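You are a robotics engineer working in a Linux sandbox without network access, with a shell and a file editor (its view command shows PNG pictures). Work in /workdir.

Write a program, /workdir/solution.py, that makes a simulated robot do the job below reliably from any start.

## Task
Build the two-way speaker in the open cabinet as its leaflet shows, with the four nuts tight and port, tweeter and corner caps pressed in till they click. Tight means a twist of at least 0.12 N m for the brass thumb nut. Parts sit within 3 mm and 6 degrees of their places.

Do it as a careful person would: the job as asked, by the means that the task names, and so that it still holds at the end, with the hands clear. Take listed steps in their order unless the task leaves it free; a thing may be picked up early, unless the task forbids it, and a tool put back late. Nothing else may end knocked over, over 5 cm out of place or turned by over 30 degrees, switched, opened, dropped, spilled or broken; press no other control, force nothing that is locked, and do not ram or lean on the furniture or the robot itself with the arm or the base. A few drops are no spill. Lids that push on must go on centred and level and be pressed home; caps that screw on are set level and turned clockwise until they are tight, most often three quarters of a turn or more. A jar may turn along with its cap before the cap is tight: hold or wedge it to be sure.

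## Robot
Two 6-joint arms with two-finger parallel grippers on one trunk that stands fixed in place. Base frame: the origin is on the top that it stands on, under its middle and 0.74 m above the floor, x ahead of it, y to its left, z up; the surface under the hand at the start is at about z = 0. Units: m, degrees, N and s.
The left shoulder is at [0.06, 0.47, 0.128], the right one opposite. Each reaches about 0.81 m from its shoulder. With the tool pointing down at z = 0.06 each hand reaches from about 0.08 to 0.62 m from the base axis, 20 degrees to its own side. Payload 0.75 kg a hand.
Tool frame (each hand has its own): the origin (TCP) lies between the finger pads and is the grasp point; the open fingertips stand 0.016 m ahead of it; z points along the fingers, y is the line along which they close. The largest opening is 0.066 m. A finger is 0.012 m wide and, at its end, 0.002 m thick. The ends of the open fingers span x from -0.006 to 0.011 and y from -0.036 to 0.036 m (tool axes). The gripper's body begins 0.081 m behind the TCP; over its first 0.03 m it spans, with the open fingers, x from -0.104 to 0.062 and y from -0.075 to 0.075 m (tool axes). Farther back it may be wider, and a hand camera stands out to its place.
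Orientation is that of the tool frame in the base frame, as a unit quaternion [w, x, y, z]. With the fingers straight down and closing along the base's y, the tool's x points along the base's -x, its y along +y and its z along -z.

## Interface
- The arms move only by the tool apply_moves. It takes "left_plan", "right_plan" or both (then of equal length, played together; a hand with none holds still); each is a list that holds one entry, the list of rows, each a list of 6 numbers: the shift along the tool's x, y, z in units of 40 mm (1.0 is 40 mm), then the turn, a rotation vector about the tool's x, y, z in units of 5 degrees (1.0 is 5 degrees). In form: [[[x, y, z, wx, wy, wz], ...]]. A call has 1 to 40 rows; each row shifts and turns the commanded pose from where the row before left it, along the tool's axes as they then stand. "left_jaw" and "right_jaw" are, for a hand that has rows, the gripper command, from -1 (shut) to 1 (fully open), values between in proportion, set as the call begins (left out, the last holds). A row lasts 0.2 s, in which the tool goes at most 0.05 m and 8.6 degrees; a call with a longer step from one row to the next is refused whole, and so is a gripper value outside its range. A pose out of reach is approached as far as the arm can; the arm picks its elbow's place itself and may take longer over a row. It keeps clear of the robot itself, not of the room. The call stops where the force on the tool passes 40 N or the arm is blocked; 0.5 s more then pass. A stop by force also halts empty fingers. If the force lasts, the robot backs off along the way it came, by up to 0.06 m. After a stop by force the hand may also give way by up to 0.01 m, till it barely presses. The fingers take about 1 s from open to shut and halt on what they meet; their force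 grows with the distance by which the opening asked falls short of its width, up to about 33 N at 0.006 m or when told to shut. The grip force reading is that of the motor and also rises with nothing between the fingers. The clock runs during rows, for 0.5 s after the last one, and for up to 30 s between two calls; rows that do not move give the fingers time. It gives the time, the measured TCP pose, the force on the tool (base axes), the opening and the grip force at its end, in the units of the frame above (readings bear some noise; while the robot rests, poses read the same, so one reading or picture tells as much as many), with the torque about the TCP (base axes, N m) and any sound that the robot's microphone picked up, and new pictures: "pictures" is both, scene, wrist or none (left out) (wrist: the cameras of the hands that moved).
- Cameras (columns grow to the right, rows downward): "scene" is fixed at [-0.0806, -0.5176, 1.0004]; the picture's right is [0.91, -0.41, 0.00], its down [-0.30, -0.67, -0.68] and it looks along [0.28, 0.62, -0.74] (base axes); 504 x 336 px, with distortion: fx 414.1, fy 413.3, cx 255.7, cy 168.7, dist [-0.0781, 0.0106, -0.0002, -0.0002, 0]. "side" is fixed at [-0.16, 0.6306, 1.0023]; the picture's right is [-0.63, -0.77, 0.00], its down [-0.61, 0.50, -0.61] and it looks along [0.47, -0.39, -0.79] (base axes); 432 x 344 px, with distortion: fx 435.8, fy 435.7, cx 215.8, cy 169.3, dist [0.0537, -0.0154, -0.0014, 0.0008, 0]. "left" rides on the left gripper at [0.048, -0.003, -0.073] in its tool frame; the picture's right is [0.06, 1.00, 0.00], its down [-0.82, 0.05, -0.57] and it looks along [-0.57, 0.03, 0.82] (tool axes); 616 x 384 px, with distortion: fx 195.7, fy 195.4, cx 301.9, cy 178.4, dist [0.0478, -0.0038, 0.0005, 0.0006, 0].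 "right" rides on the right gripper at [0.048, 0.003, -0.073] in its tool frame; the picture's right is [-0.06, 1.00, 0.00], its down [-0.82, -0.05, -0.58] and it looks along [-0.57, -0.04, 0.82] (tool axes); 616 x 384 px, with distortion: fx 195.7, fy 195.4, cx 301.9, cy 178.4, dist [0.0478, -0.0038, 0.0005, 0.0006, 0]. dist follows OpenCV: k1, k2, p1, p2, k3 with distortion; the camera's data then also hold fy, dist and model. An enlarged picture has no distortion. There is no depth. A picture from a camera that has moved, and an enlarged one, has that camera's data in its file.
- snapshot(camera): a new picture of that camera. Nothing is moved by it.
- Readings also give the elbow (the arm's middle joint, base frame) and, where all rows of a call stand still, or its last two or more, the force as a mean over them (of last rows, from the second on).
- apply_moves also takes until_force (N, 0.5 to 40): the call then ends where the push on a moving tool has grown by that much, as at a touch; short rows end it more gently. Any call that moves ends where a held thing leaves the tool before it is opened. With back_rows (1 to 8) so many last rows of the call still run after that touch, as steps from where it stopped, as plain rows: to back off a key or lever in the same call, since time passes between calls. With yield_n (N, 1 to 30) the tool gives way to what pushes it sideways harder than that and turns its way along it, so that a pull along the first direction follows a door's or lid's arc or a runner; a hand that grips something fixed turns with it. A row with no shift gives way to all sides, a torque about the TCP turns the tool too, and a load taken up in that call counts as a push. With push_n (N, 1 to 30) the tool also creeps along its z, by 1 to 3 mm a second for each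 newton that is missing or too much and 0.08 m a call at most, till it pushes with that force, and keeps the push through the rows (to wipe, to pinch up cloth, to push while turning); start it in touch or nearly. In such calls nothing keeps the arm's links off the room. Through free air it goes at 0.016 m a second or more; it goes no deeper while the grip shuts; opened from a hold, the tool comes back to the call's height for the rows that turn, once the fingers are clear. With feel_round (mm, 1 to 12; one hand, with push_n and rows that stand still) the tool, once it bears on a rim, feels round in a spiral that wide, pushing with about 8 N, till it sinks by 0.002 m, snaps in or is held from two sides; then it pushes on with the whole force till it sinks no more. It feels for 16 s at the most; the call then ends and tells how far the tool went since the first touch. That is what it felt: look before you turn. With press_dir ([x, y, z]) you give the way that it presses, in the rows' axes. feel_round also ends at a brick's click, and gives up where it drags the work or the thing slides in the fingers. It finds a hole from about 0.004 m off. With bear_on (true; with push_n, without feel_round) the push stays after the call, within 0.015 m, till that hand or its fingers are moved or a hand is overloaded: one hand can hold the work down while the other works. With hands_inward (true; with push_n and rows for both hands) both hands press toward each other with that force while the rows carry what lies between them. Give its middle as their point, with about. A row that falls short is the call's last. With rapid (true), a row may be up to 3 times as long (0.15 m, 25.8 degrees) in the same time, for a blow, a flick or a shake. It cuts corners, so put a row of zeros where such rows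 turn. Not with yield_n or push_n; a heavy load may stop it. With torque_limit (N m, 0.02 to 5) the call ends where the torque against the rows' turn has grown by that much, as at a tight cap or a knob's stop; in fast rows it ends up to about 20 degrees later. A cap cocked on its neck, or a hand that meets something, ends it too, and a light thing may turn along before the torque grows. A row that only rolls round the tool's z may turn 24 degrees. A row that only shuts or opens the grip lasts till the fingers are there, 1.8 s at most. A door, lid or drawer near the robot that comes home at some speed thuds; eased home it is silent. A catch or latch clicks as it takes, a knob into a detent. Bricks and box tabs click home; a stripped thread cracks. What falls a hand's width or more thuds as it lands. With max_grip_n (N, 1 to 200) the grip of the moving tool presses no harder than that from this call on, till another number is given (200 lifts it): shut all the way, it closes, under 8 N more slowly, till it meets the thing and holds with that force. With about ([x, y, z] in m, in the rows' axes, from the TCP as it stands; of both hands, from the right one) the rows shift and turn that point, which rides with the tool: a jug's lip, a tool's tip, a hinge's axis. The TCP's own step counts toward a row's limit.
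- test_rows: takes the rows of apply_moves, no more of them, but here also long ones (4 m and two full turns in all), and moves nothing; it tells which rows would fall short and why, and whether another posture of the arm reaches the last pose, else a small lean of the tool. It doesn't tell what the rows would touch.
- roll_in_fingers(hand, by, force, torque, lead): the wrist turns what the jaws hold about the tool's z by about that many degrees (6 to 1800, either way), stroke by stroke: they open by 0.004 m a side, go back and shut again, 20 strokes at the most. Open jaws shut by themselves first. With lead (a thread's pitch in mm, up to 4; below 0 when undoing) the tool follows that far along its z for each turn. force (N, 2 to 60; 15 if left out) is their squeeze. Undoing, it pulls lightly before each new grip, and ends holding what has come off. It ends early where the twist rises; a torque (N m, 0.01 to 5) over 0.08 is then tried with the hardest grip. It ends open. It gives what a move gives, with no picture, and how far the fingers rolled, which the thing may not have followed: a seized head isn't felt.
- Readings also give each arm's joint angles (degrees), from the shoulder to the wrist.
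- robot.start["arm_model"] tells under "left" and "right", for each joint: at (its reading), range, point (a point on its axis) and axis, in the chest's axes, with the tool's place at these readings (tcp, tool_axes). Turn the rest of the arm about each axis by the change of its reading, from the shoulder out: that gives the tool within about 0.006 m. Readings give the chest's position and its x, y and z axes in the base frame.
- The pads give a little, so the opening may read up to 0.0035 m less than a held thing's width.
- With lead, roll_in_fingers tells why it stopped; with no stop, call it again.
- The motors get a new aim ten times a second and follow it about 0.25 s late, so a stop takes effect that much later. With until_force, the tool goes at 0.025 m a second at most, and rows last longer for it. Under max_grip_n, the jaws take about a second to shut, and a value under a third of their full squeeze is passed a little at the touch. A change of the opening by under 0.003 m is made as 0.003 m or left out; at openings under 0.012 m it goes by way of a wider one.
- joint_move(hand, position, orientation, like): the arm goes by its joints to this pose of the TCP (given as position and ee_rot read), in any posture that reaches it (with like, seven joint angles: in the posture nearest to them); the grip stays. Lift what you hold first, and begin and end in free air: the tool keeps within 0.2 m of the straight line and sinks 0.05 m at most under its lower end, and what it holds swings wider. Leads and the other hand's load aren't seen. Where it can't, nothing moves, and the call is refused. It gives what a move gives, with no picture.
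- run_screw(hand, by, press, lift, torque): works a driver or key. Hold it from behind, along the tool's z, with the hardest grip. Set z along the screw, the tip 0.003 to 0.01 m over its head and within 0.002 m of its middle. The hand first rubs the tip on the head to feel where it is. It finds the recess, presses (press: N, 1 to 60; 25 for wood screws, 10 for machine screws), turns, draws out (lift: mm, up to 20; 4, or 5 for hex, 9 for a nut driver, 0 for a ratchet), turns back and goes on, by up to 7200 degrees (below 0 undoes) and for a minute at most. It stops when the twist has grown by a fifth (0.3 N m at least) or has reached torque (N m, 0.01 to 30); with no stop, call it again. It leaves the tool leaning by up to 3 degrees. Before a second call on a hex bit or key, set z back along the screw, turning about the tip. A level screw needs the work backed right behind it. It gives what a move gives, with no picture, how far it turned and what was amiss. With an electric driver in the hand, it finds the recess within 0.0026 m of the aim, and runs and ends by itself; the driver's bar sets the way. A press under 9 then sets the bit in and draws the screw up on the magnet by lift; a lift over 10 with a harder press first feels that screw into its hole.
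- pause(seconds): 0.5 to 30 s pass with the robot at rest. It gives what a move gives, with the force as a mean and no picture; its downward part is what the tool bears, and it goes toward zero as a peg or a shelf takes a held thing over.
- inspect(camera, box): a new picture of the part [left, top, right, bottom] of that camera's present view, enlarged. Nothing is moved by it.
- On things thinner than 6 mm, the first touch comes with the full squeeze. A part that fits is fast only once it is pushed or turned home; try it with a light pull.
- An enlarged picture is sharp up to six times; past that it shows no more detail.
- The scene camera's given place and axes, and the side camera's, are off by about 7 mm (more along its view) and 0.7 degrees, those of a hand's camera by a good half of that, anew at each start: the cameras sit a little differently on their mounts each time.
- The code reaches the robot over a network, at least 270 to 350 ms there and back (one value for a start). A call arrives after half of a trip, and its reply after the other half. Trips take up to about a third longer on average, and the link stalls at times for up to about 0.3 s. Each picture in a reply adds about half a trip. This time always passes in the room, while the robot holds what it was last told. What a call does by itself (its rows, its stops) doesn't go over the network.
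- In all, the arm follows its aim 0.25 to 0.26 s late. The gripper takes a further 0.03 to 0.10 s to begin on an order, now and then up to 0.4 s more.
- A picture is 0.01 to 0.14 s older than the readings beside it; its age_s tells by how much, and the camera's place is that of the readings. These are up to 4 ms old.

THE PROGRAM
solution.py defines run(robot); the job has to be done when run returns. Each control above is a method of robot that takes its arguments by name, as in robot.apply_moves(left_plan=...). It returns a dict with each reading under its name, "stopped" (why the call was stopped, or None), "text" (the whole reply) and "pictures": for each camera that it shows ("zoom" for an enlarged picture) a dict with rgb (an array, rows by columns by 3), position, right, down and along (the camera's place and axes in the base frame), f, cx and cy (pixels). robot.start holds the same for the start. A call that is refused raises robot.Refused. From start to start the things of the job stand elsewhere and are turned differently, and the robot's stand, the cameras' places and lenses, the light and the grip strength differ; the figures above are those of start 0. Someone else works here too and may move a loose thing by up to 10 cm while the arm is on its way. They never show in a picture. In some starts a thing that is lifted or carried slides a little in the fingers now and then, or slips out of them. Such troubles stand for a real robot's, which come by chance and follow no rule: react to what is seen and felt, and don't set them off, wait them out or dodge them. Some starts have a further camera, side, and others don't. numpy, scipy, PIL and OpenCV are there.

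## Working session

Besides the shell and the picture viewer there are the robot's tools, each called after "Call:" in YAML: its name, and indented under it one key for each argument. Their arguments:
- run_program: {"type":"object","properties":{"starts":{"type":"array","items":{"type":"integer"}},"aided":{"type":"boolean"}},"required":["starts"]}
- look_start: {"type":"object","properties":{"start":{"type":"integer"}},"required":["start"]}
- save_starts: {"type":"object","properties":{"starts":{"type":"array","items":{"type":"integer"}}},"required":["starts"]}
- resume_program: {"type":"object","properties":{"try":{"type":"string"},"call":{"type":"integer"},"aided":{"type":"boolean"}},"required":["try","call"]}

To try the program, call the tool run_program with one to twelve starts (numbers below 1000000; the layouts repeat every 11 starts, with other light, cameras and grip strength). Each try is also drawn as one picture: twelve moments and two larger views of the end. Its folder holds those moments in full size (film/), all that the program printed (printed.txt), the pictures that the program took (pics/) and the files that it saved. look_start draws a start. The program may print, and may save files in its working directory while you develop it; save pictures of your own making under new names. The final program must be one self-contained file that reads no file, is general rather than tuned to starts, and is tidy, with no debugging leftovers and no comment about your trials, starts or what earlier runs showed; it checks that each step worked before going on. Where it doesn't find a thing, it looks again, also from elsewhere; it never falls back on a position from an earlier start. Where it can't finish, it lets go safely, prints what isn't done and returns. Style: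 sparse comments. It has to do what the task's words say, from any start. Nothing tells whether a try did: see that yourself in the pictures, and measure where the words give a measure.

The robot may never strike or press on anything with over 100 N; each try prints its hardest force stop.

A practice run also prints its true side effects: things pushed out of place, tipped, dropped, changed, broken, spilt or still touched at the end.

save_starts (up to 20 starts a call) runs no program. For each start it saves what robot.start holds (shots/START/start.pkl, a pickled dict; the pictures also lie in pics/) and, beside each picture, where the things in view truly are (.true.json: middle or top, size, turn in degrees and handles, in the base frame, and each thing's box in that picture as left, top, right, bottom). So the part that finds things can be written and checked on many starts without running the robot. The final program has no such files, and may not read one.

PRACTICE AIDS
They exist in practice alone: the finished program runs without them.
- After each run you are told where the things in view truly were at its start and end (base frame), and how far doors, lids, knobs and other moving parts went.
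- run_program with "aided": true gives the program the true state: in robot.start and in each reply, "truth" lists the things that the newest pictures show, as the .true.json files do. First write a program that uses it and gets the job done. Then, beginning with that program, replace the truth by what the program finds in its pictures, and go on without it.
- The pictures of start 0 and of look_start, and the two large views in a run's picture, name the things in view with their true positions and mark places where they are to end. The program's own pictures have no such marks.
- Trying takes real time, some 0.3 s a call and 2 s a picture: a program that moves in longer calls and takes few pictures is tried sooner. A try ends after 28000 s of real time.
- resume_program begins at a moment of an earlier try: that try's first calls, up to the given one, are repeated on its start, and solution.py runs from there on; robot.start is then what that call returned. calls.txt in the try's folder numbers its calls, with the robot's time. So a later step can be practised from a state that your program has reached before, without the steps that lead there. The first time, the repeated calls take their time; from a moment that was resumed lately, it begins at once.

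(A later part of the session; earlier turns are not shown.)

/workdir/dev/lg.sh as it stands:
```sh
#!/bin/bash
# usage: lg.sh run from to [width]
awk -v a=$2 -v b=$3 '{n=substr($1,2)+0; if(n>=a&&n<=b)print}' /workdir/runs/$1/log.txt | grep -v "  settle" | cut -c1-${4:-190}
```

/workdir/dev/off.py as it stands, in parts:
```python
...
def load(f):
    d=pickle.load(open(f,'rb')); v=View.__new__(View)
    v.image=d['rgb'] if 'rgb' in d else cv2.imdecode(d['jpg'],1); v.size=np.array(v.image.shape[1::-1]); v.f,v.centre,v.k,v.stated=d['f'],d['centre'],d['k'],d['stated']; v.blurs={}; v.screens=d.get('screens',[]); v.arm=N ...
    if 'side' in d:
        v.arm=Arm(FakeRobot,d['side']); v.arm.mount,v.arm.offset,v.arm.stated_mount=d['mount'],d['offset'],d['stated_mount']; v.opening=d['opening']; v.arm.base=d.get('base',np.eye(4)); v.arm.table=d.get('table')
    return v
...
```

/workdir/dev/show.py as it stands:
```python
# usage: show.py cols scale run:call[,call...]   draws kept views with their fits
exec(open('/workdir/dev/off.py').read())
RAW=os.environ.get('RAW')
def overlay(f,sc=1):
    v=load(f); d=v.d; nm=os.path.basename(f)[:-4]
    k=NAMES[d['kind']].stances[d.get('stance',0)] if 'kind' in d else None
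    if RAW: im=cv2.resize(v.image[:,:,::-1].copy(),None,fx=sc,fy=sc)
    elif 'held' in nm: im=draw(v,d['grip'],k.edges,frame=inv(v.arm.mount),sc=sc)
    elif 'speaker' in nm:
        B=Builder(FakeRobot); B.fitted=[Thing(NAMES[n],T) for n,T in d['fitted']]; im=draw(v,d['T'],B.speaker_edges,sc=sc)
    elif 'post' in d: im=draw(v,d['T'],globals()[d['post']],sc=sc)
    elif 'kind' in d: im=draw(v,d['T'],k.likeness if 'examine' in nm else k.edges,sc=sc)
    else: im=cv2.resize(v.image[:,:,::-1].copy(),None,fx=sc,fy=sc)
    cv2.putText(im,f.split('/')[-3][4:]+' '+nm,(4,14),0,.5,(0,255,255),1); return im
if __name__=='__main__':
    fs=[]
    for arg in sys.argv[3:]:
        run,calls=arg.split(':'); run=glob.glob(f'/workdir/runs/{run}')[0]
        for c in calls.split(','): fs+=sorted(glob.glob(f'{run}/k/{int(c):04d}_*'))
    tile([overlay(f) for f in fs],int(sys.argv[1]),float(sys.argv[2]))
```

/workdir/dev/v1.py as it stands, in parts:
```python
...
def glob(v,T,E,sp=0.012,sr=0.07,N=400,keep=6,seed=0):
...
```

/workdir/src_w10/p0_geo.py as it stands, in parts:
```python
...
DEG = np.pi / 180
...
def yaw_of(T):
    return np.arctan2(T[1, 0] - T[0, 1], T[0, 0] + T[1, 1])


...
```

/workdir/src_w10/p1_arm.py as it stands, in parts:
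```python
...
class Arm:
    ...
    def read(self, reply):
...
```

Call:
run_program:
  starts: [95,96,97,98,99,102]

```text
start 95: the program ran to its end; ended at 3487 s after 1771 calls; force stops 1, the hardest at 44 N; side effects: none; picture: runs/042_start95/film.png
truly, at the start (base frame, m): open speaker cabinet middle [0.335, 0.198, 0.049], turned -89.0 degrees; crossover board middle [0.108, 0.225, 0.013], turned -178.0 degrees; wooden brace middle [0.448, 0.514, 0.015], turned -135.0 degrees; damping block middle [0.65, -0.076, 0.015], turned 93.0 degrees; damping block middle [0.441, -0.107, 0.015], turned -90.0 degrees; speaker baffle middle [0.335, 0.366, 0.026], turned -94.0 degrees; square woofer middle [0.248, 0.034, 0.028], turned 82.0 degrees; orange washer middle [0.093, 0.004, 0.003], turned -88.0 degrees; orange washer middle [0.423, -0.053, 0.003], turned -139.0 degrees; orange washer middle [0.486, 0.099, 0.003], turned 165.0 degrees; orange washer middle [0.151, 0.115, 0.003], turned 144.0 degrees; port tube middle [0.357, -0.113, 0.024], turned -92.0 degrees; dome tweeter middle [0.439, 0.018, 0.014], turned -104.0 degrees; brass thumb nut middle [0.559, -0.125, 0.006], turned 18.0 degrees; grey corner cap middle [0.119, 0.305, 0.007], turned -10.0 degrees; brass thumb nut middle [0.5, -0.023, 0.006], turned 180.0 degrees
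truly, at the end (base frame, m): open speaker cabinet middle [0.34, 0.213, 0.049], turned -92.0 degrees; crossover board middle [0.292, 0.215, 0.026], turned -92.0 degrees; wooden brace middle [0.351, 0.212, 0.063], turned 88.0 degrees; damping block middle [0.399, 0.184, 0.024], turned -92.0 degrees; damping block middle [0.401, 0.236, 0.024], turned -92.0 degrees; speaker baffle middle [0.34, 0.213, 0.094], turned -92.0 degrees; square woofer middle [0.301, 0.213, 0.075], turned 178.0 degrees; orange washer middle [0.263, 0.253, 0.094], turned -136.0 degrees; port tube middle [0.401, 0.178, 0.073], turned -49.0 degrees; dome tweeter middle [0.403, 0.238, 0.089], turned 122.0 degrees; brass thumb nut middle [0.337, 0.175, 0.103], turned 109.0 degrees; grey corner cap middle [0.242, 0.276, 0.096], turned 25.0 degrees; brass thumb nut middle [0.34, 0.251, 0.103], turned -33.0 degrees; grey corner cap middle [0.438, 0.149, 0.096], turned -41.0 degrees; brass thumb nut middle [0.264, 0.254, 0.103], turned -101.0 degrees; grey corner cap middle [0.238, 0.156, 0.096], turned -88.0 degrees
DONE

start 96: the program ran to its end; ended at 1152 s after 596 calls; force stops 0; side effects: none; picture: runs/042_start96/film.png
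truly, at the start (base frame, m): open speaker cabinet middle [0.318, 0.188, 0.049], turned 92.0 degrees; crossover board middle [0.357, -0.172, 0.013], turned 3.0 degrees; wooden brace middle [0.089, 0.258, 0.015], turned 80.0 degrees; damping block middle [0.481, 0.072, 0.015], turned -87.0 degrees; damping block middle [0.494, -0.007, 0.015], turned -108.0 degrees; speaker baffle middle [0.361, 0.401, 0.025], turned -6.0 degrees; square woofer middle [0.357, 0.022, 0.028], turned -91.0 degrees; orange washer middle [0.122, -0.031, 0.003], turned -177.0 degrees; orange washer middle [0.201, 0.017, 0.003], turned -56.0 degrees; orange washer middle [0.135, 0.065, 0.003], turned -159.0 degrees; orange washer middle [0.206, -0.054, 0.003], turned -157.0 degrees; port tube middle [0.336, -0.085, 0.024], turned -63.0 degrees; dome tweeter middle [0.523, -0.119, 0.014], turned -79.0 degrees; brass thumb nut middle [0.087, 0.026, 0.006], turned 155.0 degrees; grey corner cap middle [0.244, 0.472, 0.007], turned -110.0 degrees; brass thumb nut middle [0.506, 0.127, 0.006], turned -142.0 degrees
truly, at the end (base frame, m): open speaker cabinet middle [0.318, 0.189, 0.049], turned 93.0 degrees; crossover board middle [0.366, 0.192, 0.026], turned -87.0 degrees; wooden brace middle [0.306, 0.189, 0.063], turned 93.0 degrees; damping block middle [0.259, 0.159, 0.024], turned 93.0 degrees; damping block middle [0.256, 0.211, 0.024], turned -87.0 degrees; speaker baffle middle [0.318, 0.189, 0.094], turned 93.0 degrees; square woofer middle [0.405, 0.064, 0.036], turned -70.0 degrees; orange washer middle [0.122, -0.031, 0.003], turned -177.0 degrees; orange washer middle [0.201, 0.017, 0.003], turned -56.0 degrees; orange washer middle [0.135, 0.065, 0.003], turned -159.0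 degrees; orange washer middle [0.206, -0.054, 0.003], turned -157.0 degrees; port tube middle [0.254, 0.218, 0.073], turned 30.0 degrees; dome tweeter middle [0.257, 0.158, 0.089], turned -30.0 degrees; brass thumb nut middle [0.087, 0.026, 0.006], turned 155.0 degrees; grey corner cap middle [0.244, 0.472, 0.007], turned -110.0 degrees; brass thumb nut middle [0.506, 0.127, 0.006], turned -142.0 degrees
TROUBLE 7 no woofer was found

start 97: the program ran to its end; ended at 6387 s after 2038 calls; force stops 3, the hardest at 43 N; side effects: none; picture: runs/042_start97/film.png
truly, at the start (base frame, m): open speaker cabinet middle [0.363, 0.187, 0.049], turned -91.0 degrees; crossover board middle [0.169, 0.126, 0.013], turned -155.0 degrees; wooden brace middle [0.407, 0.505, 0.015], turned -1.0 degrees; damping block middle [0.47, 0.069, 0.015], turned -93.0 degrees; damping block middle [0.473, -0.184, 0.015], turned 99.0 degrees; speaker baffle middle [0.392, 0.36, 0.024], turned -86.0 degrees; square woofer middle [0.327, 0.034, 0.028], turned -94.0 degrees; orange washer middle [0.252, -0.067, 0.003], turned -16.0 degrees; orange washer middle [0.391, -0.068, 0.003], turned 52.0 degrees; orange washer middle [0.035, -0.07, 0.003], turned -39.0 degrees; orange washer middle [0.246, -0.01, 0.003], turned -128.0 degrees; port tube middle [0.126, -0.033, 0.024], turned -129.0 degrees; dome tweeter middle [0.67, -0.062, 0.014], turned 49.0 degrees; brass thumb nut middle [0.419, 0.009, 0.006], turned 117.0 degrees; grey corner cap middle [0.136, 0.266, 0.007], turned -161.0 degrees; brass thumb nut middle [0.141, 0.04, 0.006], turned 54.0 degrees
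truly, at the end (base frame, m): open speaker cabinet middle [0.35, 0.191, 0.049], turned -88.0 degrees; crossover board middle [0.189, 0.218, 0.013], turned -51.0 degrees; wooden brace middle [0.362, 0.192, 0.063], turned -88.0 degrees; damping block middle [0.409, 0.219, 0.024], turned -88.0 degrees; damping block middle [0.411, 0.168, 0.024], turned 92.0 degrees; speaker baffle middle [0.349, 0.191, 0.094], turned -88.0 degrees; square woofer middle [0.308, 0.19, 0.075], turned -88.0 degrees; orange washer middle [0.346, 0.228, 0.095], turned 164.0 degrees; orange washer middle [0.349, 0.153, 0.095], turned 146.0 degrees; orange washer middle [0.273, 0.15, 0.095], turned -146.0 degrees; orange washer middle [0.27, 0.226, 0.095], turned -6.0 degrees; port tube middle [0.413, 0.161, 0.073], turned -142.0 degrees; dome tweeter middle [0.41, 0.221, 0.089], turned 110.0 degrees; brass thumb nut middle [0.419, 0.009, 0.006], turned 117.0 degrees; grey corner cap middle [0.136, 0.266, 0.007], turned -161.0 degrees; brass thumb nut middle [0.294, 0.197, 0.091], turned -121.0 degrees
TROUBLE crossover no crossover was found
TROUBLE thumb nut the thumb nut could not be picked up
TROUBLE thumb nut the thumb nut could not be picked up
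TROUBLE thumb nut the thumb nut is out of reach
TROUBLE thumb nut the thumb nut is out of reach
TROUBLE corner cap the corner cap could not be picked up
TROUBLE corner cap the corner cap could not be picked up
TROUBLE corner cap the corner cap could not be picked up
TROUBLE corner cap the corner cap could not be picked up
DONE

start 98: the program ran to its end; ended at 1109 s after 587 calls; force stops 0; side effects: none; picture: runs/042_start98/film.png
truly, at the start (base frame, m): open speaker cabinet middle [0.378, 0.242, 0.049], turned -93.0 degrees; crossover board middle [0.101, 0.162, 0.013], turned -27.0 degrees; wooden brace middle [0.494, 0.545, 0.015], turned 156.0 degrees; damping block middle [0.479, 0.124, 0.015], turned -98.0 degrees; damping block middle [0.49, 0.05, 0.015], turned -90.0 degrees; speaker baffle middle [0.369, 0.422, 0.026], turned -91.0 degrees; square woofer middle [0.374, 0.097, 0.028], turned -83.0 degrees; orange washer middle [0.287, 0.037, 0.003], turned 67.0 degrees; orange washer middle [0.372, -0.127, 0.003], turned 143.0 degrees; orange washer middle [0.265, -0.105, 0.003], turned 96.0 degrees; orange washer middle [0.396, 0.015, 0.003], turned -135.0 degrees; port tube middle [0.479, -0.017, 0.024], turned 53.0 degrees; dome tweeter middle [0.155, -0.14, 0.014], turned -126.0 degrees; brass thumb nut middle [0.179, 0.357, 0.006], turned 52.0 degrees; grey corner cap middle [0.208, 0.273, 0.007], turned 106.0 degrees; brass thumb nut middle [0.272, 0.138, 0.006], turned 95.0 degrees
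truly, at the end (base frame, m): open speaker cabinet middle [0.377, 0.243, 0.049], turned -94.0 degrees; crossover board middle [0.329, 0.246, 0.026], turned 86.0 degrees; wooden brace middle [0.389, 0.242, 0.063], turned 86.0 degrees; damping block middle [0.438, 0.266, 0.024], turned -94.0 degrees; damping block middle [0.436, 0.214, 0.024], turned -94.0 degrees; speaker baffle middle [0.377, 0.243, 0.094], turned -94.0 degrees; square woofer middle [0.337, 0.246, 0.075], turned -27.0 degrees; orange washer middle [0.287, 0.037, 0.003], turned 67.0 degrees; orange washer middle [0.372, -0.127, 0.003], turned 143.0 degrees; orange washer middle [0.265, -0.105, 0.003], turned 96.0 degrees; orange washer middle [0.396, 0.015, 0.003], turned -135.0 degrees; port tube middle [0.436, 0.207, 0.073], turned 79.0 degrees; dome tweeter middle [0.44, 0.267, 0.089], turned -130.0 degrees; brass thumb nut middle [0.179, 0.357, 0.006], turned 52.0 degrees; grey corner cap middle [0.208, 0.273, 0.007], turned 106.0 degrees; brass thumb nut middle [0.272, 0.138, 0.006], turned 95.0 degrees
TROUBLE 7 no woofer was found

start 99: the program ran to its end; ended at 848 s after 391 calls; force stops 0; side effects: none; picture: runs/042_start99/film.png
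truly, at the start (base frame, m): open speaker cabinet middle [0.378, 0.306, 0.049], turned -92.0 degrees; crossover board middle [0.084, 0.141, 0.013], turned 17.0 degrees; wooden brace middle [0.478, 0.625, 0.015], turned -180.0 degrees; damping block middle [0.257, 0.179, 0.015], turned 60.0 degrees; damping block middle [0.483, 0.115, 0.015], turned -120.0 degrees; speaker baffle middle [0.395, 0.513, 0.022], turned -92.0 degrees; square woofer middle [0.373, 0.147, 0.028], turned -95.0 degrees; orange washer middle [0.178, 0.181, 0.003], turned -175.0 degrees; orange washer middle [0.283, -0.08, 0.003], turned -157.0 degrees; orange washer middle [0.177, 0.016, 0.003], turned -62.0 degrees; orange washer middle [0.168, 0.132, 0.003], turned 95.0 degrees; port tube middle [0.363, 0.009, 0.024], turned 180.0 degrees; dome tweeter middle [0.344, -0.078, 0.014], turned 179.0 degrees; brass thumb nut middle [0.312, -0.002, 0.006], turned 174.0 degrees; grey corner cap middle [0.203, 0.334, 0.007], turned -37.0 degrees; brass thumb nut middle [0.226, 0.079, 0.006], turned -62.0 degrees
truly, at the end (base frame, m): open speaker cabinet middle [0.379, 0.306, 0.049], turned -91.0 degrees; crossover board middle [0.346, 0.295, 0.022], turned 159.0 degrees; wooden brace middle [0.392, 0.306, 0.063], turned 88.0 degrees; damping block middle [0.44, 0.331, 0.024], turned -91.0 degrees; damping block middle [0.439, 0.279, 0.024], turned -91.0 degrees; speaker baffle middle [0.384, 0.318, 0.104], turned -92.0 degrees; square woofer middle [0.373, 0.147, 0.028], turned -95.0 degrees; orange washer middle [0.178, 0.181, 0.003], turned -175.0 degrees; orange washer middle [0.283, -0.08, 0.003], turned -157.0 degrees; orange washer middle [0.177, 0.016, 0.003], turned -62.0 degrees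; orange washer middle [0.168, 0.132, 0.003], turned 95.0 degrees; port tube middle [0.363, 0.009, 0.024], turned 180.0 degrees; dome tweeter middle [0.344, -0.078, 0.014], turned 179.0 degrees; brass thumb nut middle [0.312, -0.002, 0.006], turned 174.0 degrees; grey corner cap middle [0.203, 0.334, 0.007], turned -37.0 degrees; brass thumb nut middle [0.226, 0.079, 0.006], turned -62.0 degrees
TROUBLE crossover no crossover was found
TROUBLE 5 the cabinet was lost from sight

start 102: the program ran to its end; ended at 4655 s after 2278 calls; force stops 6, the hardest at 45 N; side effects: none; picture: runs/042_start102/film.png
truly, at the start (base frame, m): open speaker cabinet middle [0.406, 0.183, 0.049], turned -90.0 degrees; crossover board middle [0.202, 0.359, 0.013], turned -153.0 degrees; wooden brace middle [0.563, 0.507, 0.015], turned 59.0 degrees; damping block middle [0.474, 0.033, 0.015], turned 69.0 degrees; damping block middle [0.14, 0.085, 0.015], turned 20.0 degrees; speaker baffle middle [0.405, 0.351, 0.026], turned -89.0 degrees; square woofer middle [0.35, 0.009, 0.028], turned -166.0 degrees; orange washer middle [0.103, -0.143, 0.003], turned 89.0 degrees; orange washer middle [0.163, -0.088, 0.003], turned 15.0 degrees; orange washer middle [0.354, -0.084, 0.003], turned 7.0 degrees; orange washer middle [0.471, -0.171, 0.003], turned -69.0 degrees; port tube middle [0.299, -0.1, 0.024], turned -99.0 degrees; dome tweeter middle [0.607, -0.099, 0.014], turned 11.0 degrees; brass thumb nut middle [0.442, -0.057, 0.006], turned 88.0 degrees; grey corner cap middle [0.236, 0.452, 0.007], turned -10.0 degrees; brass thumb nut middle [0.536, -0.09, 0.006], turned 170.0 degrees
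truly, at the end (base frame, m): open speaker cabinet middle [0.432, 0.124, 0.049], turned -78.0 degrees; crossover board middle [0.41, 0.114, 0.022], turned -51.0 degrees; wooden brace middle [0.443, 0.126, 0.063], turned -78.0 degrees; damping block middle [0.495, 0.111, 0.024], turned 102.0 degrees; damping block middle [0.485, 0.16, 0.024], turned 102.0 degrees; speaker baffle middle [0.431, 0.124, 0.094], turned -78.0 degrees; square woofer middle [0.393, 0.116, 0.075], turned -168.0 degrees; orange washer middle [0.363, 0.071, 0.094], turned 6.0 degrees; orange washer middle [0.346, 0.145, 0.094], turned 106.0 degrees; orange washer middle [0.421, 0.161, 0.094], turned 159.0 degrees; orange washer middle [0.437, 0.087, 0.094], turned 2.0 degrees; port tube middle [0.498, 0.106, 0.073], turned -69.0 degrees; dome tweeter middle [0.486, 0.164, 0.089], turned 68.0 degrees; brass thumb nut middle [0.421, 0.161, 0.103], turned -135.0 degrees; grey corner cap middle [0.322, 0.162, 0.096], turned -91.0 degrees; brass thumb nut middle [0.437, 0.087, 0.103], turned -132.0 degrees
TROUBLE crossover no crossover was found
TROUBLE corner cap the corner cap is out of reach
DONE
```

```bash
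cd /workdir; for d in runs/042_*; do echo "== $d"; grep "DROPPED\|TROUBLE\|=== state" $d/log.txt | awk '/DROPPED|TROUBLE/{print; p=1; next} p{print; p=0}' | cut -c1-120; done
```

```text
== runs/042_start102
[76 192s] DROPPED crossover 13 30 [235.09 318.86 146.02] outside 84.18
[100 232s] DROPPED crossover 18 23 [333.9  204.37 135.63] outside -40.01
[182 420s] TROUBLE no crossover was found
[184 442s] === state crossover wall 438
[306 648s] DROPPED baffle 11 17 [407.37 256.24 145.7 ] outside 3.32
[340 700s] === state baffle wall 624
[491 977s] DROPPED woofer 14 16 [359.3  169.66 144.03] outside -39.99
[509 1008s] DROPPED woofer 3 6 [358.58 194.47 140.91] outside -40.01
[542 1058s] === state woofer wall 876
[561 1095s] DROPPED washer 15 23 [298.94  74.69 159.08] outside 37.55
[616 1193s] === state washer wall 960
[647 1262s] DROPPED washer 13 19 [258.55  87.37 144.  ] outside 38.81
[702 1362s] === state washer wall 1076
[820 1580s] DROPPED thumb nut 9 16 [263.16 105.52 141.57] outside 27.53
[925 1789s] === state nut wall 1651
[960 1861s] DROPPED thumb nut 10 19 [203.13  51.32 141.38] outside 103.73
[1046 2018s] === state nut wall 2076
[1297 2488s] DROPPED corner cap 17 19 [303.59 240.61 138.41] outside -16.78
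[1378 2643s] === state cap wall 3203
[1393 2673s] DROPPED corner cap 20 35 [373.89 341.6  150.87] outside 80.69
[1448 2760s] === state cap wall 3326
[2273 4644s] TROUBLE the corner cap is out of reach
[2275 4648s] === state cap wall 6374
== runs/042_start95
[72 179s] DROPPED crossover 6 25 [100.58 230.86 128.87] outside 118.14
[93 215s] DROPPED crossover 24 24 [279.05 204.75 106.58] outside -40.01
[157 324s] === state crossover wall 308
[313 616s] DROPPED baffle 8 16 [332.63 342.1  146.76] outside 65.56
[347 670s] === state baffle wall 556
[473 890s] DROPPED woofer 5 16 [241.05  40.44 125.26] outside 93.0
[503 946s] DROPPED woofer 7 16 [187.15  81.76 140.24] outside 61.16
[540 1003s] === state woofer wall 807
[553 1028s] DROPPED washer 17 19 [252.15 225.73 141.99] outside -33.61
[649 1180s] === state washer wall 942
[727 1373s] DROPPED washer 8 13 [186.26  88.28 107.  ] outside 56.45
[784 1461s] === state washer wall 1116
[929 1721s] DROPPED thumb nut 8 24 [481.61 460.49 140.29] outside 187.08
[1012 1872s] === state nut wall 1656
[1050 1953s] DROPPED thumb nut 18 19 [245.47 157.23 139.15] outside -24.2
[1276 2562s] === state nut wall 2938
[1506 3021s] DROPPED corner cap 5 15 [110.67 309.63 121.07] outside 118.72
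[1559 3104s] === state cap wall 3860
[1577 3141s] DROPPED corner cap 35 36 [229.7  155.38 125.12] outside -3.8
[1636 3235s] === state cap wall 4014
== runs/042_start96
[97 237s] DROPPED crossover 19 25 [349.58 132.62 134.65] outside -9.58
[120 279s] DROPPED crossover 9 11 [365.59 194.84 128.65] outside -40.01
[157 333s] === state crossover wall 311
[330 656s] DROPPED baffle 10 26 [374.52 370.02 149.56] outside 105.45
[367 715s] === state baffle wall 567
[511 983s] DROPPED woofer 13 25 [373.39  80.81 156.13] outside 43.47
[593 1141s] TROUBLE no woofer was found
== runs/042_start97
[75 189s] DROPPED crossover 11 21 [223.78 138.72 130.6 ] outside 31.53
[157 381s] TROUBLE no crossover was found
[159 404s] === state crossover wall 410
[326 698s] DROPPED baffle 5 17 [394.86 356.79 129.01] outside 104.42
[366 763s] === state baffle wall 655
[529 1059s] DROPPED woofer 14 16 [327.   185.78 141.99] outside -39.98
[547 1088s] DROPPED woofer 2 8 [323.1  182.71 109.16] outside -39.98
[577 1134s] === state woofer wall 916
[590 1157s] DROPPED washer 4 18 [250.87 -11.07 104.73] outside 125.83
[649 1256s] === state washer wall 1005
[678 1316s] DROPPED washer 15 17 [264.47 138.18 144.18] outside -13.07
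[725 1394s] === state washer wall 1109
[840 1598s] DROPPED thumb nut 18 18 [292.81 215.29 125.05] outside -38.3
[1009 2461s] TROUBLE the thumb nut could not be picked up
[1011 2465s] === state nut wall 2818
[1184 3195s] TROUBLE the thumb nut could not be picked up
[1186 3200s] === state nut wall 3824
[1260 3499s] TROUBLE the thumb nut is out of reach
[1262 3503s] === state nut wall 4215
[1262 3503s] TROUBLE the thumb nut is out of reach
[1264 3506s] === state nut wall 4217
[1277 3529s] DROPPED corner cap 12 16 [262.99 266.67 146.87] outside 12.33
[1493 4330s] TROUBLE the corner cap could not be picked up
[1495 4332s] === state cap wall 5341
[1675 4978s] TROUBLE the corner cap could not be picked up
[1677 4980s] === state cap wall 6323
[1860 5721s] TROUBLE the corner cap could not be picked up
[1862 5725s] === state cap wall 7530
[2033 6377s] TROUBLE the corner cap could not be picked up
[2035 6381s] === state cap wall 8468
== runs/042_start98
[72 179s] DROPPED crossover 20 20 [327.7  242.96 106.72] outside -40.0
[121 271s] DROPPED crossover 24 25 [328.8  244.12 117.5 ] outside -40.0
[160 328s] === state crossover wall 316
[309 576s] DROPPED baffle 4 17 [368.49 420.62 107.44] outside 105.34
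[343 629s] === state baffle wall 540
[500 911s] DROPPED woofer 18 23 [347.11 225.37 149.9 ] outside -39.98
[584 1098s] TROUBLE no woofer was found
== runs/042_start99
[75 189s] DROPPED crossover 20 22 [321.98 309.43 127.39] outside -40.0
[130 289s] DROPPED crossover 15 20 [288.65 276.61 128.62] outside -27.98
[212 483s] TROUBLE no crossover was found
[214 504s] === state crossover wall 478
[376 794s] DROPPED baffle 15 18 [378.53 321.74 142.07] outside -39.99
[388 834s] TROUBLE the cabinet was lost from sight
```

```bash
cd /workdir && for a in "042_start99 129 150" "042_start102 99 120" "042_start97 74 90" "042_start96 510 525" "042_start98 499 515" "042_start99 375 390"; do echo "== $a"; bash dev/lg.sh $a 200 | grep -v "~ " | head -14; done; ls runs/042_start99/k | awk -F_ '$1>=130 && $1<=142' | tr '\n' ' '; ls runs/042_start102/k | awk -F_ '$1>=100 && $1<=112' | tr '\n' ' ';  ls runs/042_start97/k | awk -F_ '$1>=75 && $1<=84' | tr '\n' ' '; ls runs/042_start96/k | awk -F_ '$1>=511 && $1<=520' | tr '\n' ' '; ls runs/042_start98/k | awk -F_ '$1>=500 && $1<=510' | tr '\n' ' '; ls runs/042_start99/k | awk -F_ '$1>=376 && $1<=390' | tr '\n' ' '
```

```text
== 042_start99 129 150
[130 289s] DROPPED crossover 15 20 [288.65 276.61 128.62] outside -27.98
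[131 291s] SETBACK test drop
[134 297s] identify crossover []
[134 297s] fallen crossover []
[134 297s] inside crossover []
[136 301s] identify crossover []
[136 301s] fallen crossover []
[136 301s] inside crossover []
[138 305s] identify crossover []
[138 305s] fallen crossover []
[138 305s] inside crossover []
[140 309s] identify crossover []
[140 309s] fallen crossover []
[140 309s] inside crossover []
== 042_start102 99 120
[100 232s] DROPPED crossover 18 23 [333.9  204.37 135.63] outside -40.01
[101 234s] SETBACK test drop
[104 239s] identify crossover []
[104 239s] fallen crossover []
[104 239s] inside crossover []
[106 242s] identify crossover []
[106 242s] fallen crossover []
[106 242s] inside crossover []
[108 246s] identify crossover []
[108 246s] fallen crossover []
[108 246s] inside crossover []
[110 250s] identify crossover []
[110 250s] fallen crossover []
[110 250s] inside crossover []
== 042_start97 74 90
[75 189s] DROPPED crossover 11 21 [223.78 138.72 130.6 ] outside 31.53
[76 190s] SETBACK test drop
[79 198s] identify crossover []
[79 198s] fallen crossover []
[79 198s] inside crossover []
[81 201s] identify crossover []
[81 201s] fallen crossover []
[81 201s] inside crossover []
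[83 205s] identify crossover []
[83 205s] fallen crossover []
[83 205s] inside crossover []
[85 208s] identify crossover []
[85 208s] fallen crossover []
[85 208s] inside crossover []
== 042_start96 510 525
[511 983s] DROPPED woofer 13 25 [373.39  80.81 156.13] outside 43.47
[512 984s] SETBACK test drop
[515 989s] identify woofer []
[515 989s] fallen woofer []
[517 992s] identify woofer []
[517 992s] fallen woofer []
[519 995s] identify woofer []
[519 995s] fallen woofer []
[521 998s] identify woofer []
[521 998s] fallen woofer []
== 042_start98 499 515
[500 911s] DROPPED woofer 18 23 [347.11 225.37 149.9 ] outside -39.98
[501 913s] SETBACK test drop
[504 916s] identify woofer []
[504 916s] fallen woofer []
[508 952s] identify woofer []
[508 952s] fallen woofer []
[510 955s] identify woofer []
[510 955s] fallen woofer []
[512 958s] identify woofer []
[512 958s] fallen woofer []
== 042_start99 375 390
[376 794s] DROPPED baffle 15 18 [378.53 321.74 142.07] outside -39.99
[377 796s] SETBACK lost over the seat
[380 800s] speaker 0.17 0.29 23 [-15.02  -2.18  -0.  ] [-0.    0.    0.46]
[381 800s] watch 5 0.38 0.49 104 [-0.12 -1.61  0.  ] [ 0. -0.  0.]
[382 800s] watch 119 0.38 0.55 103 [-0.91  0.2  -0.21] [-0.    0.    0.08]
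[384 814s] speaker 0.36 0.55 74 [-10.77   5.84   0.  ] [ 0.   -0.   -0.02]
[386 823s] speaker 0.37 0.55 79 [-13.83   6.78   0.  ] [ 0.   -0.   -0.06]
[388 834s] speaker 0.37 0.54 84 [-12.05   4.22   0.  ] [ 0.   -0.    0.38]
[388 834s] TROUBLE the cabinet was lost from sight
0134_s.pkl 0136_s.pkl 0138_s.pkl 0140_s.pkl 0104_s.pkl 0106_s.pkl 0108_s.pkl 0110_s.pkl 0079_s.pkl 0081_s.pkl 0083_s.pkl 0515_s.pkl 0517_s.pkl 0519_s.pkl 0504_s.pkl 0506_perch.pkl 0508_s.pkl 0510_s.pkl 0380_speaker.pkl 0381_speaker.pkl 0382_speaker.pkl 0384_speaker.pkl 0386_speaker.pkl 0388_speaker.pkl 
```

```bash
cd /workdir && RAW=1 python3 dev/show.py 3 .9 042_start99:134 042_start102:104 042_start97:79 042_start96:515 042_start98:504 042_start99:384
```

```text
(no output)
```

View /tmp/m.png

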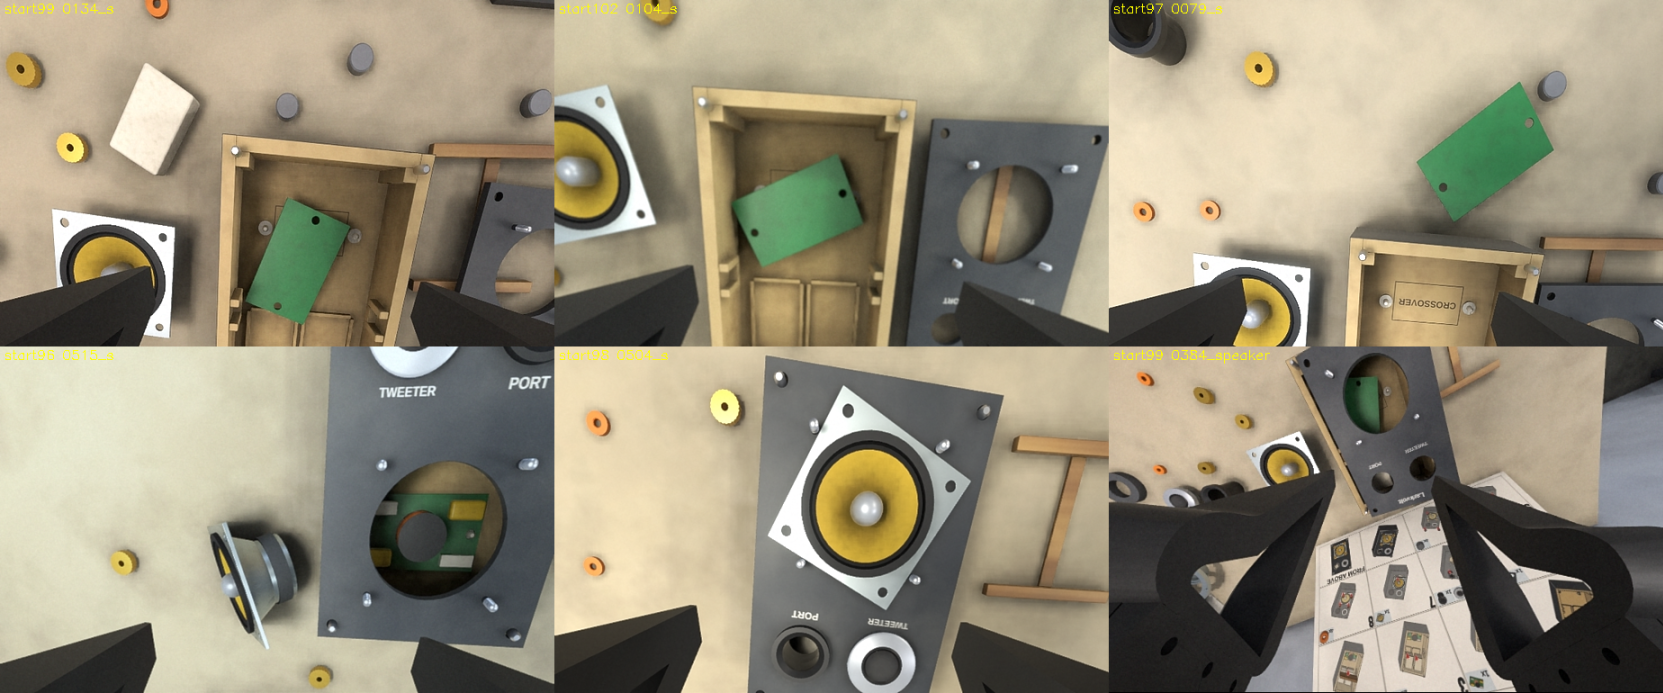

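```bash
cd /workdir && bash dev/lg.sh 042_start97 839 900 170 | grep -v "~ \|perched\|identify\|fallen" | head -40; echo; bash dev/lg.sh 042_start95 1049 1200 170 | grep -v "~ \|perched\|identify\|fallen" | head -50
```

```text
[840 1598s] DROPPED thumb nut 18 18 [292.81 215.29 125.05] outside -38.3
[841 1599s] SETBACK lost over the seat
[844 1602s] speaker 0.9 0.94 130 [ 0.23 -0.21  0.01] [-0.   -0.   -0.22]
[845 1602s] seat both 0.4 [-1.05  0.51 -0.  ] 0.6 [-0.38  1.12 -5.57]
[845 1602s] seat thumb nut 0.4 25 [-1.05  0.51 -0.  ] [-0. -0. -0.]
[847 1606s] speaker 0.94 0.98 151 [0.12 0.09 0.01] [-0.    0.   -0.06]
[848 1606s] seat both 0.39 [-0.17  0.08 -0.  ] 0.38 [ 1.2   0.05 -1.88]
[848 1606s] seat thumb nut 0.39 42 [-0.17  0.08 -0.  ] [-0. -0. -0.]
[850 1612s] speaker 0.97 0.99 166 [-0.23 -0.23 -0.  ] [0.   0.   0.05]
[851 1612s] seat both 0.38 [-0.16  0.1  -0.  ] 0.4 [ 0.43 -0.03 -3.97]
[851 1612s] seat thumb nut 0.38 58 [-0.16  0.1  -0.  ] [-0.  0. -0.]
[851 1612s] NOT SEATED False
[857 1653s] examine thumb nut [(1, 44, 0.77), (0, -29, 0.45), (2, -70, 0.37)] [283.13 156.  ]
[857 1653s] SETBACK the thumb nut is not in its place
[860 1657s] watch 5 0.64 0.96 270 [-0.53  0.39 -0.01] [-0.   -0.   -0.03]
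[862 1660s] speaker 0.91 0.94 329 [ 0.34 -0.26 -0.  ] [-0.    0.    0.21]
[864 1664s] sight thumb nut 0.47 48 [-1.09  6.86  0.75]
[870 1704s] examine thumb nut [(1, 47, 0.78), (0, -37, 0.42), (2, -78, 0.34)] [283.49 155.18]
[872 1710s] sight thumb nut 0.48 49 [-1.62  6.46  1.11]
[878 1750s] examine thumb nut [(1, 48, 0.78), (0, -37, 0.42), (2, -60, 0.42)] [282.79 156.68]
[880 1757s] sight thumb nut 0.56 57 [2.11 6.93 1.41]
[883 1767s] sight thumb nut 0.5 50 [0.78 1.43 0.29]
[889 1813s] examine thumb nut [(1, 42, 0.76), (0, -35, 0.43), (2, -58, 0.43)] [282.66 156.39]
[891 1820s] sight thumb nut 0.55 54 [1.75 6.74 1.43]
[897 1860s] examine thumb nut [(1, 26, 0.7), (0, -46, 0.38), (2, -57, 0.43)] [282.74 156.13]
[900 1872s] examine thumb nut [(1, 34, 0.73), (0, -62, 0.31), (2, -67, 0.38)] [281.57 148.22]

[1050 1953s] DROPPED thumb nut 18 19 [245.47 157.23 139.15] outside -24.2
[1051 1954s] SETBACK lost over the seat
[1054 1957s] speaker 0.65 0.94 68 [-0.15  0.94  0.  ] [-0.    0.   -0.02]
[1055 1957s] seat both 0.3 [ 0.7   1.23 -0.  ] 0.3 [ 0.8   1.33 -0.34]
[1055 1957s] seat thumb nut 0.3 19 [ 0.7   1.23 -0.  ] [ 0.  0. -0.]
[1057 1963s] speaker 0.57 0.91 132 [ 0.7  -0.53 -0.01] [-0.   -0.   -0.24]
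[1058 1963s] seat both 0.32 [-0.91 -0.94  0.  ] 0.33 [-0.19 -0.07  3.27]
[1058 1963s] seat thumb nut 0.32 34 [-0.91 -0.94  0.  ] [-0.  0. -0.]
[1060 1969s] speaker 0.69 0.91 174 [-0.46 -0.24 -0.01] [-0.   -0.   -0.25]
[1061 1969s] seat both 0.34 [-0.73 -0.08  0.  ] 0.35 [-0.63 -0.13  1.13]
[1061 1969s] seat thumb nut 0.34 51 [-0.73 -0.08  0.  ] [-0.  0.  0.]
[1061 1969s] NOT SEATED False
[1067 2010s] examine thumb nut [(1, 35, 0.73), (0, -33, 0.44), (2, -70, 0.37)] [249.75 177.29]
[1067 2010s] SETBACK the thumb nut is not in its place
[1070 2014s] watch 5 0.57 0.95 235 [ 0.16 -0.35 -0.  ] [-0.   -0.    0.12]
[1072 2018s] speaker 0.83 0.95 302 [-0.42  0.31 -0.01] [-0.    0.    0.01]
[1074 2022s] sight thumb nut 0.73 76 [0.55 7.02 0.45]
[1076 2024s] sight thumb nut 0.7 74 [ 0.45 -3.85  1.16]
[1083 2038s] take thumb nut left spin 180.0 pitch 0.0 skew 0.0 cant 0.0 room 3.78 miss 0.1 high 0.57
[1084 2039s] shut 0.0 24.9
[1088 2046s] examine thumb nut [(1, -22, 0.5), (0, -50, 0.36), (2, -66, 0.39)] [254.27 167.71]
[1091 2058s] examine thumb nut [(1, -12, 0.56), (0, -22, 0.49), (2, -48, 0.44)] [249.37 173.41]
[1094 2070s] examine thumb nut [(1, 8, 0.63), (0, -44, 0.39), (2, -56, 0.41)] [253.41 171.02]
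[1096 2075s] sight thumb nut 0.49 51 [ 1.44  3.43 -0.69]
[1102 2116s] examine thumb nut [(1, 38, 0.74), (0, -45, 0.39), (2, -66, 0.4)] [250.02 177.16]
[1104 2122s] sight thumb nut 0.73 75 [ 0.21  2.81 -0.25]
[1108 2131s] take thumb nut left spin 180.0 pitch 0.0 skew 0.0 cant 0.0 room -1.29 miss 0.91 high -0.4
[1109 2132s] shut 3.8 32.1
[1113 2139s] examine thumb nut [(1, 38, 0.74), (0, -42, 0.4), (2, -64, 0.4)] [248.21 185.07]
[1115 2148s] sight thumb nut 0.4 46 [-4.28  7.58 -0.15]
[1121 2193s] examine thumb nut [(1, 29, 0.71), (0, -20, 0.49), (2, -74, 0.38)] [248.18 184.58]
[1123 2199s] sight thumb nut 0.71 74 [0.28 2.71 0.18]
[1130 2212s] take thumb nut left spin 180.0 pitch 0.0 skew 0.0 cant 0.0 room -1.38 miss 0.84 high 0.48
[1131 2214s] shut 3.6 31.7
[1135 2221s] examine thumb nut [(1, -15, 0.54), (0, -40, 0.41), (2, -56, 0.41)] [248.65 190.01]
[1138 2232s] examine thumb nut [(1, -22, 0.5), (0, -29, 0.47), (2, -48, 0.44)] [252.1  180.44]
[1141 2244s] examine thumb nut [(1, 31, 0.72), (0, -18, 0.47), (2, -65, 0.38)] [253.59 177.66]
[1143 2251s] sight thumb nut 0.79 81 [ 1.21 -2.63 -0.12]
[1148 2265s] take thumb nut left spin 0.0 pitch 38.0 skew 0.0 cant 0.0 room 4.46 miss inf high 6.78
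[1151 2270s] sight thumb nut 0.37 42 [-6.3  -0.02 -0.28]
[1157 2313s] examine thumb nut [(2, 118, 0.94), (0, 62, 0.89), (1, -27, 0.51)] [235.28 180.04]
[1159 2321s] sight thumb nut 0.87 116 [ 0.13 -0.94 -0.72]
[1169 2342s] take thumb nut left spin 270.0 pitch 38.0 skew 0.0 cant 0.0 room 3.73 miss 1.93 high -0.67
[1170 2343s] shut 19.2 32.5
[1174 2346s] held thumb nut 0.86 95 [-4.58  0.14  0.36] [ 0.27 -0.27  0.  ]
[1177 2363s] held thumb nut 0.86 96 [-0.11  0.01  0.03] [-0.    0.    0.01]
[1179 2367s] set down thumb nut [470.53 510.01  -0.64]
[1183 2376s] examine thumb nut [(1, 110, 0.98), (0, -50, 0.36), (2, -100, 0.32)] [470.21 510.5 ]
[1185 2382s] sight thumb nut 0.98 97 [ 0.54 -0.11  0.23]
[1189 2390s] take thumb nut left spin 0.0 pitch 38.0 skew 0.0 cant 0.0 room 19.57 miss 0.1 high 0.0
```

```bash
cd /workdir && ls runs/042_start102/st | tail -4; bash dev/lg.sh 042_start102 1480 1640 170 | grep -v "perched\|identify\|fallen" | head -70
```

```text
1378_cap.pkl
1448_cap.pkl
1499_cap.pkl
2275_cap.pkl
[1486 2827s] press [-59.96  98.71  91.64] [6.1, -3.0, 2.3] 0.0
[1487 2828s] press [-60.07  98.54  91.52] [12.0, -5.8, 7.8] 0.0
[1488 2830s] press [-60.35  98.22  91.25] [10.0, -4.7, 8.9] 0.0
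[1489 2832s] press [-60.43  97.97  90.75] [9.4, -5.5, 11.9] 0.0
[1490 2833s] press [-60.71  97.9   90.45] [10.1, -5.3, 16.1] 0.0
[1491 2835s] press [-60.8   97.82  90.21] [12.2, -6.1, 20.7] 0.0
[1492 2837s] press [-60.87  97.65  90.07] [11.8, -5.6, 23.0] 0.0
[1493 2838s] press [-60.93  97.54  89.85] [15.7, -7.4, 28.8] 0.0
[1494 2840s]   ~ apply_moves {'stopped': 'stopped in row 4 (left hand): the force on the tool passed its limit at 40 N (the readings are from after the stop); the command
[1498 2845s] speaker 0.94 0.95 73 [-0.88 -1.06  0.  ] [0.   0.   0.44]
[1499 2845s] seat both 0.95 [-0.43  0.03  0.  ] 0.97 [-0.46  0.05  0.23]
[1499 2845s] seat corner cap 0.95 36 [-0.43  0.03  0.  ] [ 0. -0. -0.]
[1499 2845s] === state cap wall 3461
[1501 2850s] examine corner cap [(2, 62, 0.83), (0, 45, 0.88), (1, -45, 0.23)] [375.81 292.64]
[1503 2857s] sight corner cap 0.88 78 [ 0.06 -0.84  0.05]
[1513 2875s] take corner cap left spin 270.0 pitch -12.0 skew 0.0 cant 0.0 room 7.0 miss 0.68 high 0.08
[1514 2876s] shut 16.8 25.1
[1517 2879s] held corner cap 0.95 54 [ 0.45  0.18 -0.21] [ 0.08 -0.21  0.  ]
[1519 2892s] held corner cap 0.98 56 [-0.    0.01 -0.02] [ 0.04  0.09 -0.  ]
[1521 2896s] set down corner cap [370.05 469.02   0.01]
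[1525 2901s] examine corner cap [(2, 76, 0.88), (0, 50, 0.91), (1, -39, 0.36)] [369.85 468.95]
[1527 2906s] sight corner cap 0.89 95 [-0.54 -0.05 -0.11]
[1531 2914s] take corner cap left spin 15.0 pitch 38.0 skew 0.0 cant 0.0 room 16.63 miss 0.5 high 0.76
[1532 2915s] shut 16.8 25.7
[1535 2918s] held corner cap 0.95 74 [0.32 0.09 0.65] [0.03 0.06 0.  ]
[1537 2927s] held corner cap 0.87 67 [-0.03  0.01  0.01] [-0.01 -0.54  0.05]
[1539 2931s] set down corner cap [250.82 490.24  -0.53]
[1543 2941s] examine corner cap [(1, 62, 0.88), (0, -43, 0.33), (2, -107, 0.2)] [248.63 491.05]
[1545 2947s] sight corner cap 0.78 51 [ 0.12  1.05 -0.66]
[1549 2955s] take corner cap left spin 0.0 pitch 38.0 skew 0.0 cant 0.0 room 17.58 miss 0.3 high -0.33
[1550 2956s] shut 16.8 25.2
[1554 2959s] held corner cap 1.0 37 [1.23 0.16 0.05] [-0.03 -3.51  0.02]
[1557 2972s] held corner cap 1.0 24 [-0.33 -0.    0.22] [ 0.02 -0.32  0.  ]
[1559 2976s] set down corner cap [250.27 490.28   0.56]
[1563 2986s] examine corner cap [(0, 51, 0.92), (2, -15, 0.55), (1, -44, 0.33)] [250.56 490.65]
[1565 2990s] sight corner cap 0.89 34 [ 0.22  0.08 -0.06]
[1569 2997s] take corner cap left spin 0.0 pitch 0.0 skew 0.0 cant 0.0 room 25.86 miss 0.71 high -0.31
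[1570 2998s] shut 16.8 25.3
[1573 3001s] held corner cap 1.0 20 [-0.02  0.2   0.06] [ 0.1   0.16 -0.  ]
[1575 3009s] held corner cap 1.0 20 [-0.05 -0.05  0.08] [-0.08  0.11  0.  ]
[1576 3009s] speaker 0.92 0.97 70 [1.92 1.26 0.  ] [ 0.   -0.    0.12]
[1577 3009s] post 1.0 37 [0.71 0.33 0.  ]
[1582 3020s] lower 1.4 [0.6  0.06 5.43] [10.5, -7.8, 5.2] 16.8
[1582 3020s] not in
[1586 3025s] held corner cap 1.0 20 [0.01 0.01 0.03] [ 0.09  0.03 -0.  ]
[1587 3025s] speaker 0.92 1.0 68 [-2.81  6.27  0.  ] [ 0.   -0.    0.38]
[1588 3025s] post 0.97 36 [0.64 0.36 0.  ]
[1593 3036s] lower 1.4 [0.49 0.19 6.25] [10.9, -9.5, 5.6] 16.8
[1593 3036s] not in
[1597 3042s] held corner cap 1.0 20 [-0.02 -0.03  0.06] [-0.07  0.09  0.  ]
[1598 3042s] speaker 0.92 0.94 66 [-0.71  1.77  0.01] [ 0.   -0.    0.15]
[1599 3042s] post 1.0 37 [0.71 0.26 0.  ]
[1607 3057s] lower 1.4 [0.11 0.06 6.54] [12.2, -8.9, 5.8] 16.8
[1607 3057s] not in
[1611 3062s] held corner cap 1.0 20 [-0.01  0.04  0.  ] [-0.03 -0.01  0.  ]
[1612 3062s] speaker 0.93 0.93 66 [-0.69 -1.59  0.  ] [ 0.   -0.   -0.08]
[1613 3062s] post 0.94 34 [0.79 0.28 0.  ]
[1624 3081s] lower 1.4 [1.52 0.15 6.44] [11.0, -9.7, 4.1] 16.8
[1624 3081s] not in
[1627 3085s] SETBACK the corner cap would not go in
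[1630 3094s] held corner cap 1.0 20 [ 0.03 -0.01  0.04] [-0.    0.05  0.  ]
[1632 3097s] set down corner cap [249.89 470.14  -0.6 ]
[1636 3102s] watch 5 0.55 0.86 232 [ 0.56 -9.04  0.01] [-0.   -0.   -0.48]
[1638 3107s] speaker 0.78 0.92 250 [-0.74  0.22 -0.01] [-0.   -0.   -0.09]
[1640 3112s] examine corner cap [(0, 48, 0.89), (2, -18, 0.53), (1, -42, 0.24)] [249.82 470.21]
```

```bash
cd /workdir && cat dev/lg.sh; awk -F'[][ ]' '$2>=1573 && $2<=1608' runs/042_start102/log.txt | grep "settle" | cut -c1-200; python3 - <<'E'
exec(open('/workdir/dev/off.py').read())
for r in ('042','041'):
  for f in sorted(glob.glob(f'/workdir/runs/{r}_start102/st/*'))[-5:]:
    d=pickle.load(open(f,'rb')); T=d['things'][0][1]; print(r,f[-14:],T[:2,3],yaw_of(T)/DEG,d['leaflet']['T'][:2,3],d['arms']['left']['offset']/DEG)
E
awk -F'[][ ]' '$2>=1060 && $2<=1086' runs/041_start102/log.txt | cut -c1-200; RAW=1 python3 dev/show.py 3 .9 042_start102:1575,1576,1577,1587,1588,1598
```

```text
#!/bin/bash
# usage: lg.sh run from to [width]
awk -v a=$2 -v b=$3 '{n=substr($1,2)+0; if(n>=a&&n<=b)print}' /workdir/runs/$1/log.txt | grep -v "  settle" | cut -c1-${4:-190}
[1581 3017s]   settle [-0.72  0.   -1.05] [-0.    0.02 -0.24 -0.11  0.06  0.03] [38.2  45.01 41.22 -1.99 90.   -4.99]
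[1592 3034s]   settle [ 0.68 -0.09  0.9 ] [ 0.09 -0.03  0.23 -0.15 -0.04  0.09] [37.57 46.3  39.21 -1.93 91.01 -5.28]
[1603 3050s]   settle [ 1.16 -1.26  0.91] [ 0.09  0.27 -0.32 -0.31  0.69  0.06] [37.41 46.76 38.36 -2.16 91.78 -5.3 ]
[1606 3055s]   settle [-0.14  0.19  0.42] [-0.02 -0.12  0.3   0.07 -0.31  0.04] [37.3  46.37 38.99 -1.78 90.78 -5.33]
042 t/1284_nut.pkl [397.12 190.98] -87.77937850827387 [530. 196.] [-0.67 -0.2  -0.31  1.73  3.68  1.11]
042 t/1378_cap.pkl [396.23 191.8 ] -87.29060112119082 [530. 196.] [-0.67 -0.2  -0.31  1.73  3.68  1.11]
042 t/1448_cap.pkl [396.62 190.87] -87.76890376293004 [530. 196.] [-0.67 -0.2  -0.31  1.73  3.68  1.11]
042 t/1499_cap.pkl [395.22 192.06] -87.19424778719659 [530. 196.] [-0.67 -0.2  -0.31  1.73  3.68  1.11]
042 t/2275_cap.pkl [422.91 124.44] -78.08561854199212 [530. 196.] [-0.67 -0.2  -0.31  1.73  3.68  1.11]
041 t/0930_nut.pkl [396.85 187.48] -89.98464622560073 [532.96 203.6 ] [-0.59 -0.11 -0.37  1.75  3.69  1.26]
041 t/0971_cap.pkl [396.63 188.19] -89.82348016748648 [532.96 203.6 ] [-0.59 -0.11 -0.37  1.75  3.69  1.26]
041 t/1011_cap.pkl [396.8  187.35] -89.98191122077549 [532.96 203.6 ] [-0.59 -0.11 -0.37  1.75  3.69  1.26]
041 t/1050_cap.pkl [397.54 187.42] -90.14323383786177 [532.96 203.6 ] [-0.59 -0.11 -0.37  1.75  3.69  1.26]
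041 t/1086_cap.pkl [397.65 186.94] -90.0889344607518 [532.96 203.6 ] [-0.59 -0.11 -0.37  1.75  3.69  1.26]
[1060 1982s] held corner cap 1.0 23 [-0.4   0.22  0.07] [ 0.3   0.35 -0.  ]
[1062 1989s] held corner cap 1.0 23 [-0.05 -0.03  0.07] [ 0.07  0.11 -0.  ]
[1063 1989s] speaker 0.87 0.94 54 [0.72 0.18 0.  ] [ 0.   -0.   -0.04]
[1064 1989s] post 0.97 35 [-0.16  0.34  0.  ]
[1068 1997s]   settle [-0.8  0.   1.1] [-0.15  0.07  0.11  0.25 -0.29  0.19] [38.35 37.05 56.28 -0.39 74.79 -8.17]
[1069 2000s] lower 1.4 [ 0.29  0.09 -0.75] [2.1, -2.4, 2.7] 17.2
[1070 2000s] held corner cap 1.0 23 [-0.06  0.02  0.04] [ 0.1  0.1 -0. ]
[1071 2001s] lower -0.7 [0.17 0.06 1.73] [5.2, -3.5, 0.1] 17.2
[1078 2013s]   settle [0.64 0.25 0.97] [ 0.05 -0.04  0.24  0.02 -0.15 -0.02] [38.71 38.61 52.78 -0.95 77.47 -8.47]
[1080 2016s] press [60.19 99.82 91.42] [4.2, -3.2, 13.1] 0.0
[1081 2018s]   ~ apply_moves {'heard': 'snap'}
[1081 2018s] press [59.91 99.59 90.26] [3.9, -4.7, 15.3] 0.0
[1085 2022s] speaker 0.89 0.93 65 [-0.08 -0.42  0.  ] [ 0.   -0.    0.09]
[1086 2022s] seat both 1.0 [-0.18  0.24  0.  ] 1.0 [-0.34  0.24  0.35]
[1086 2022s] seat corner cap 1.0 38 [-0.18  0.24  0.  ] [ 0.  0. -0.]
[1086 2022s] === state cap wall 3098
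```

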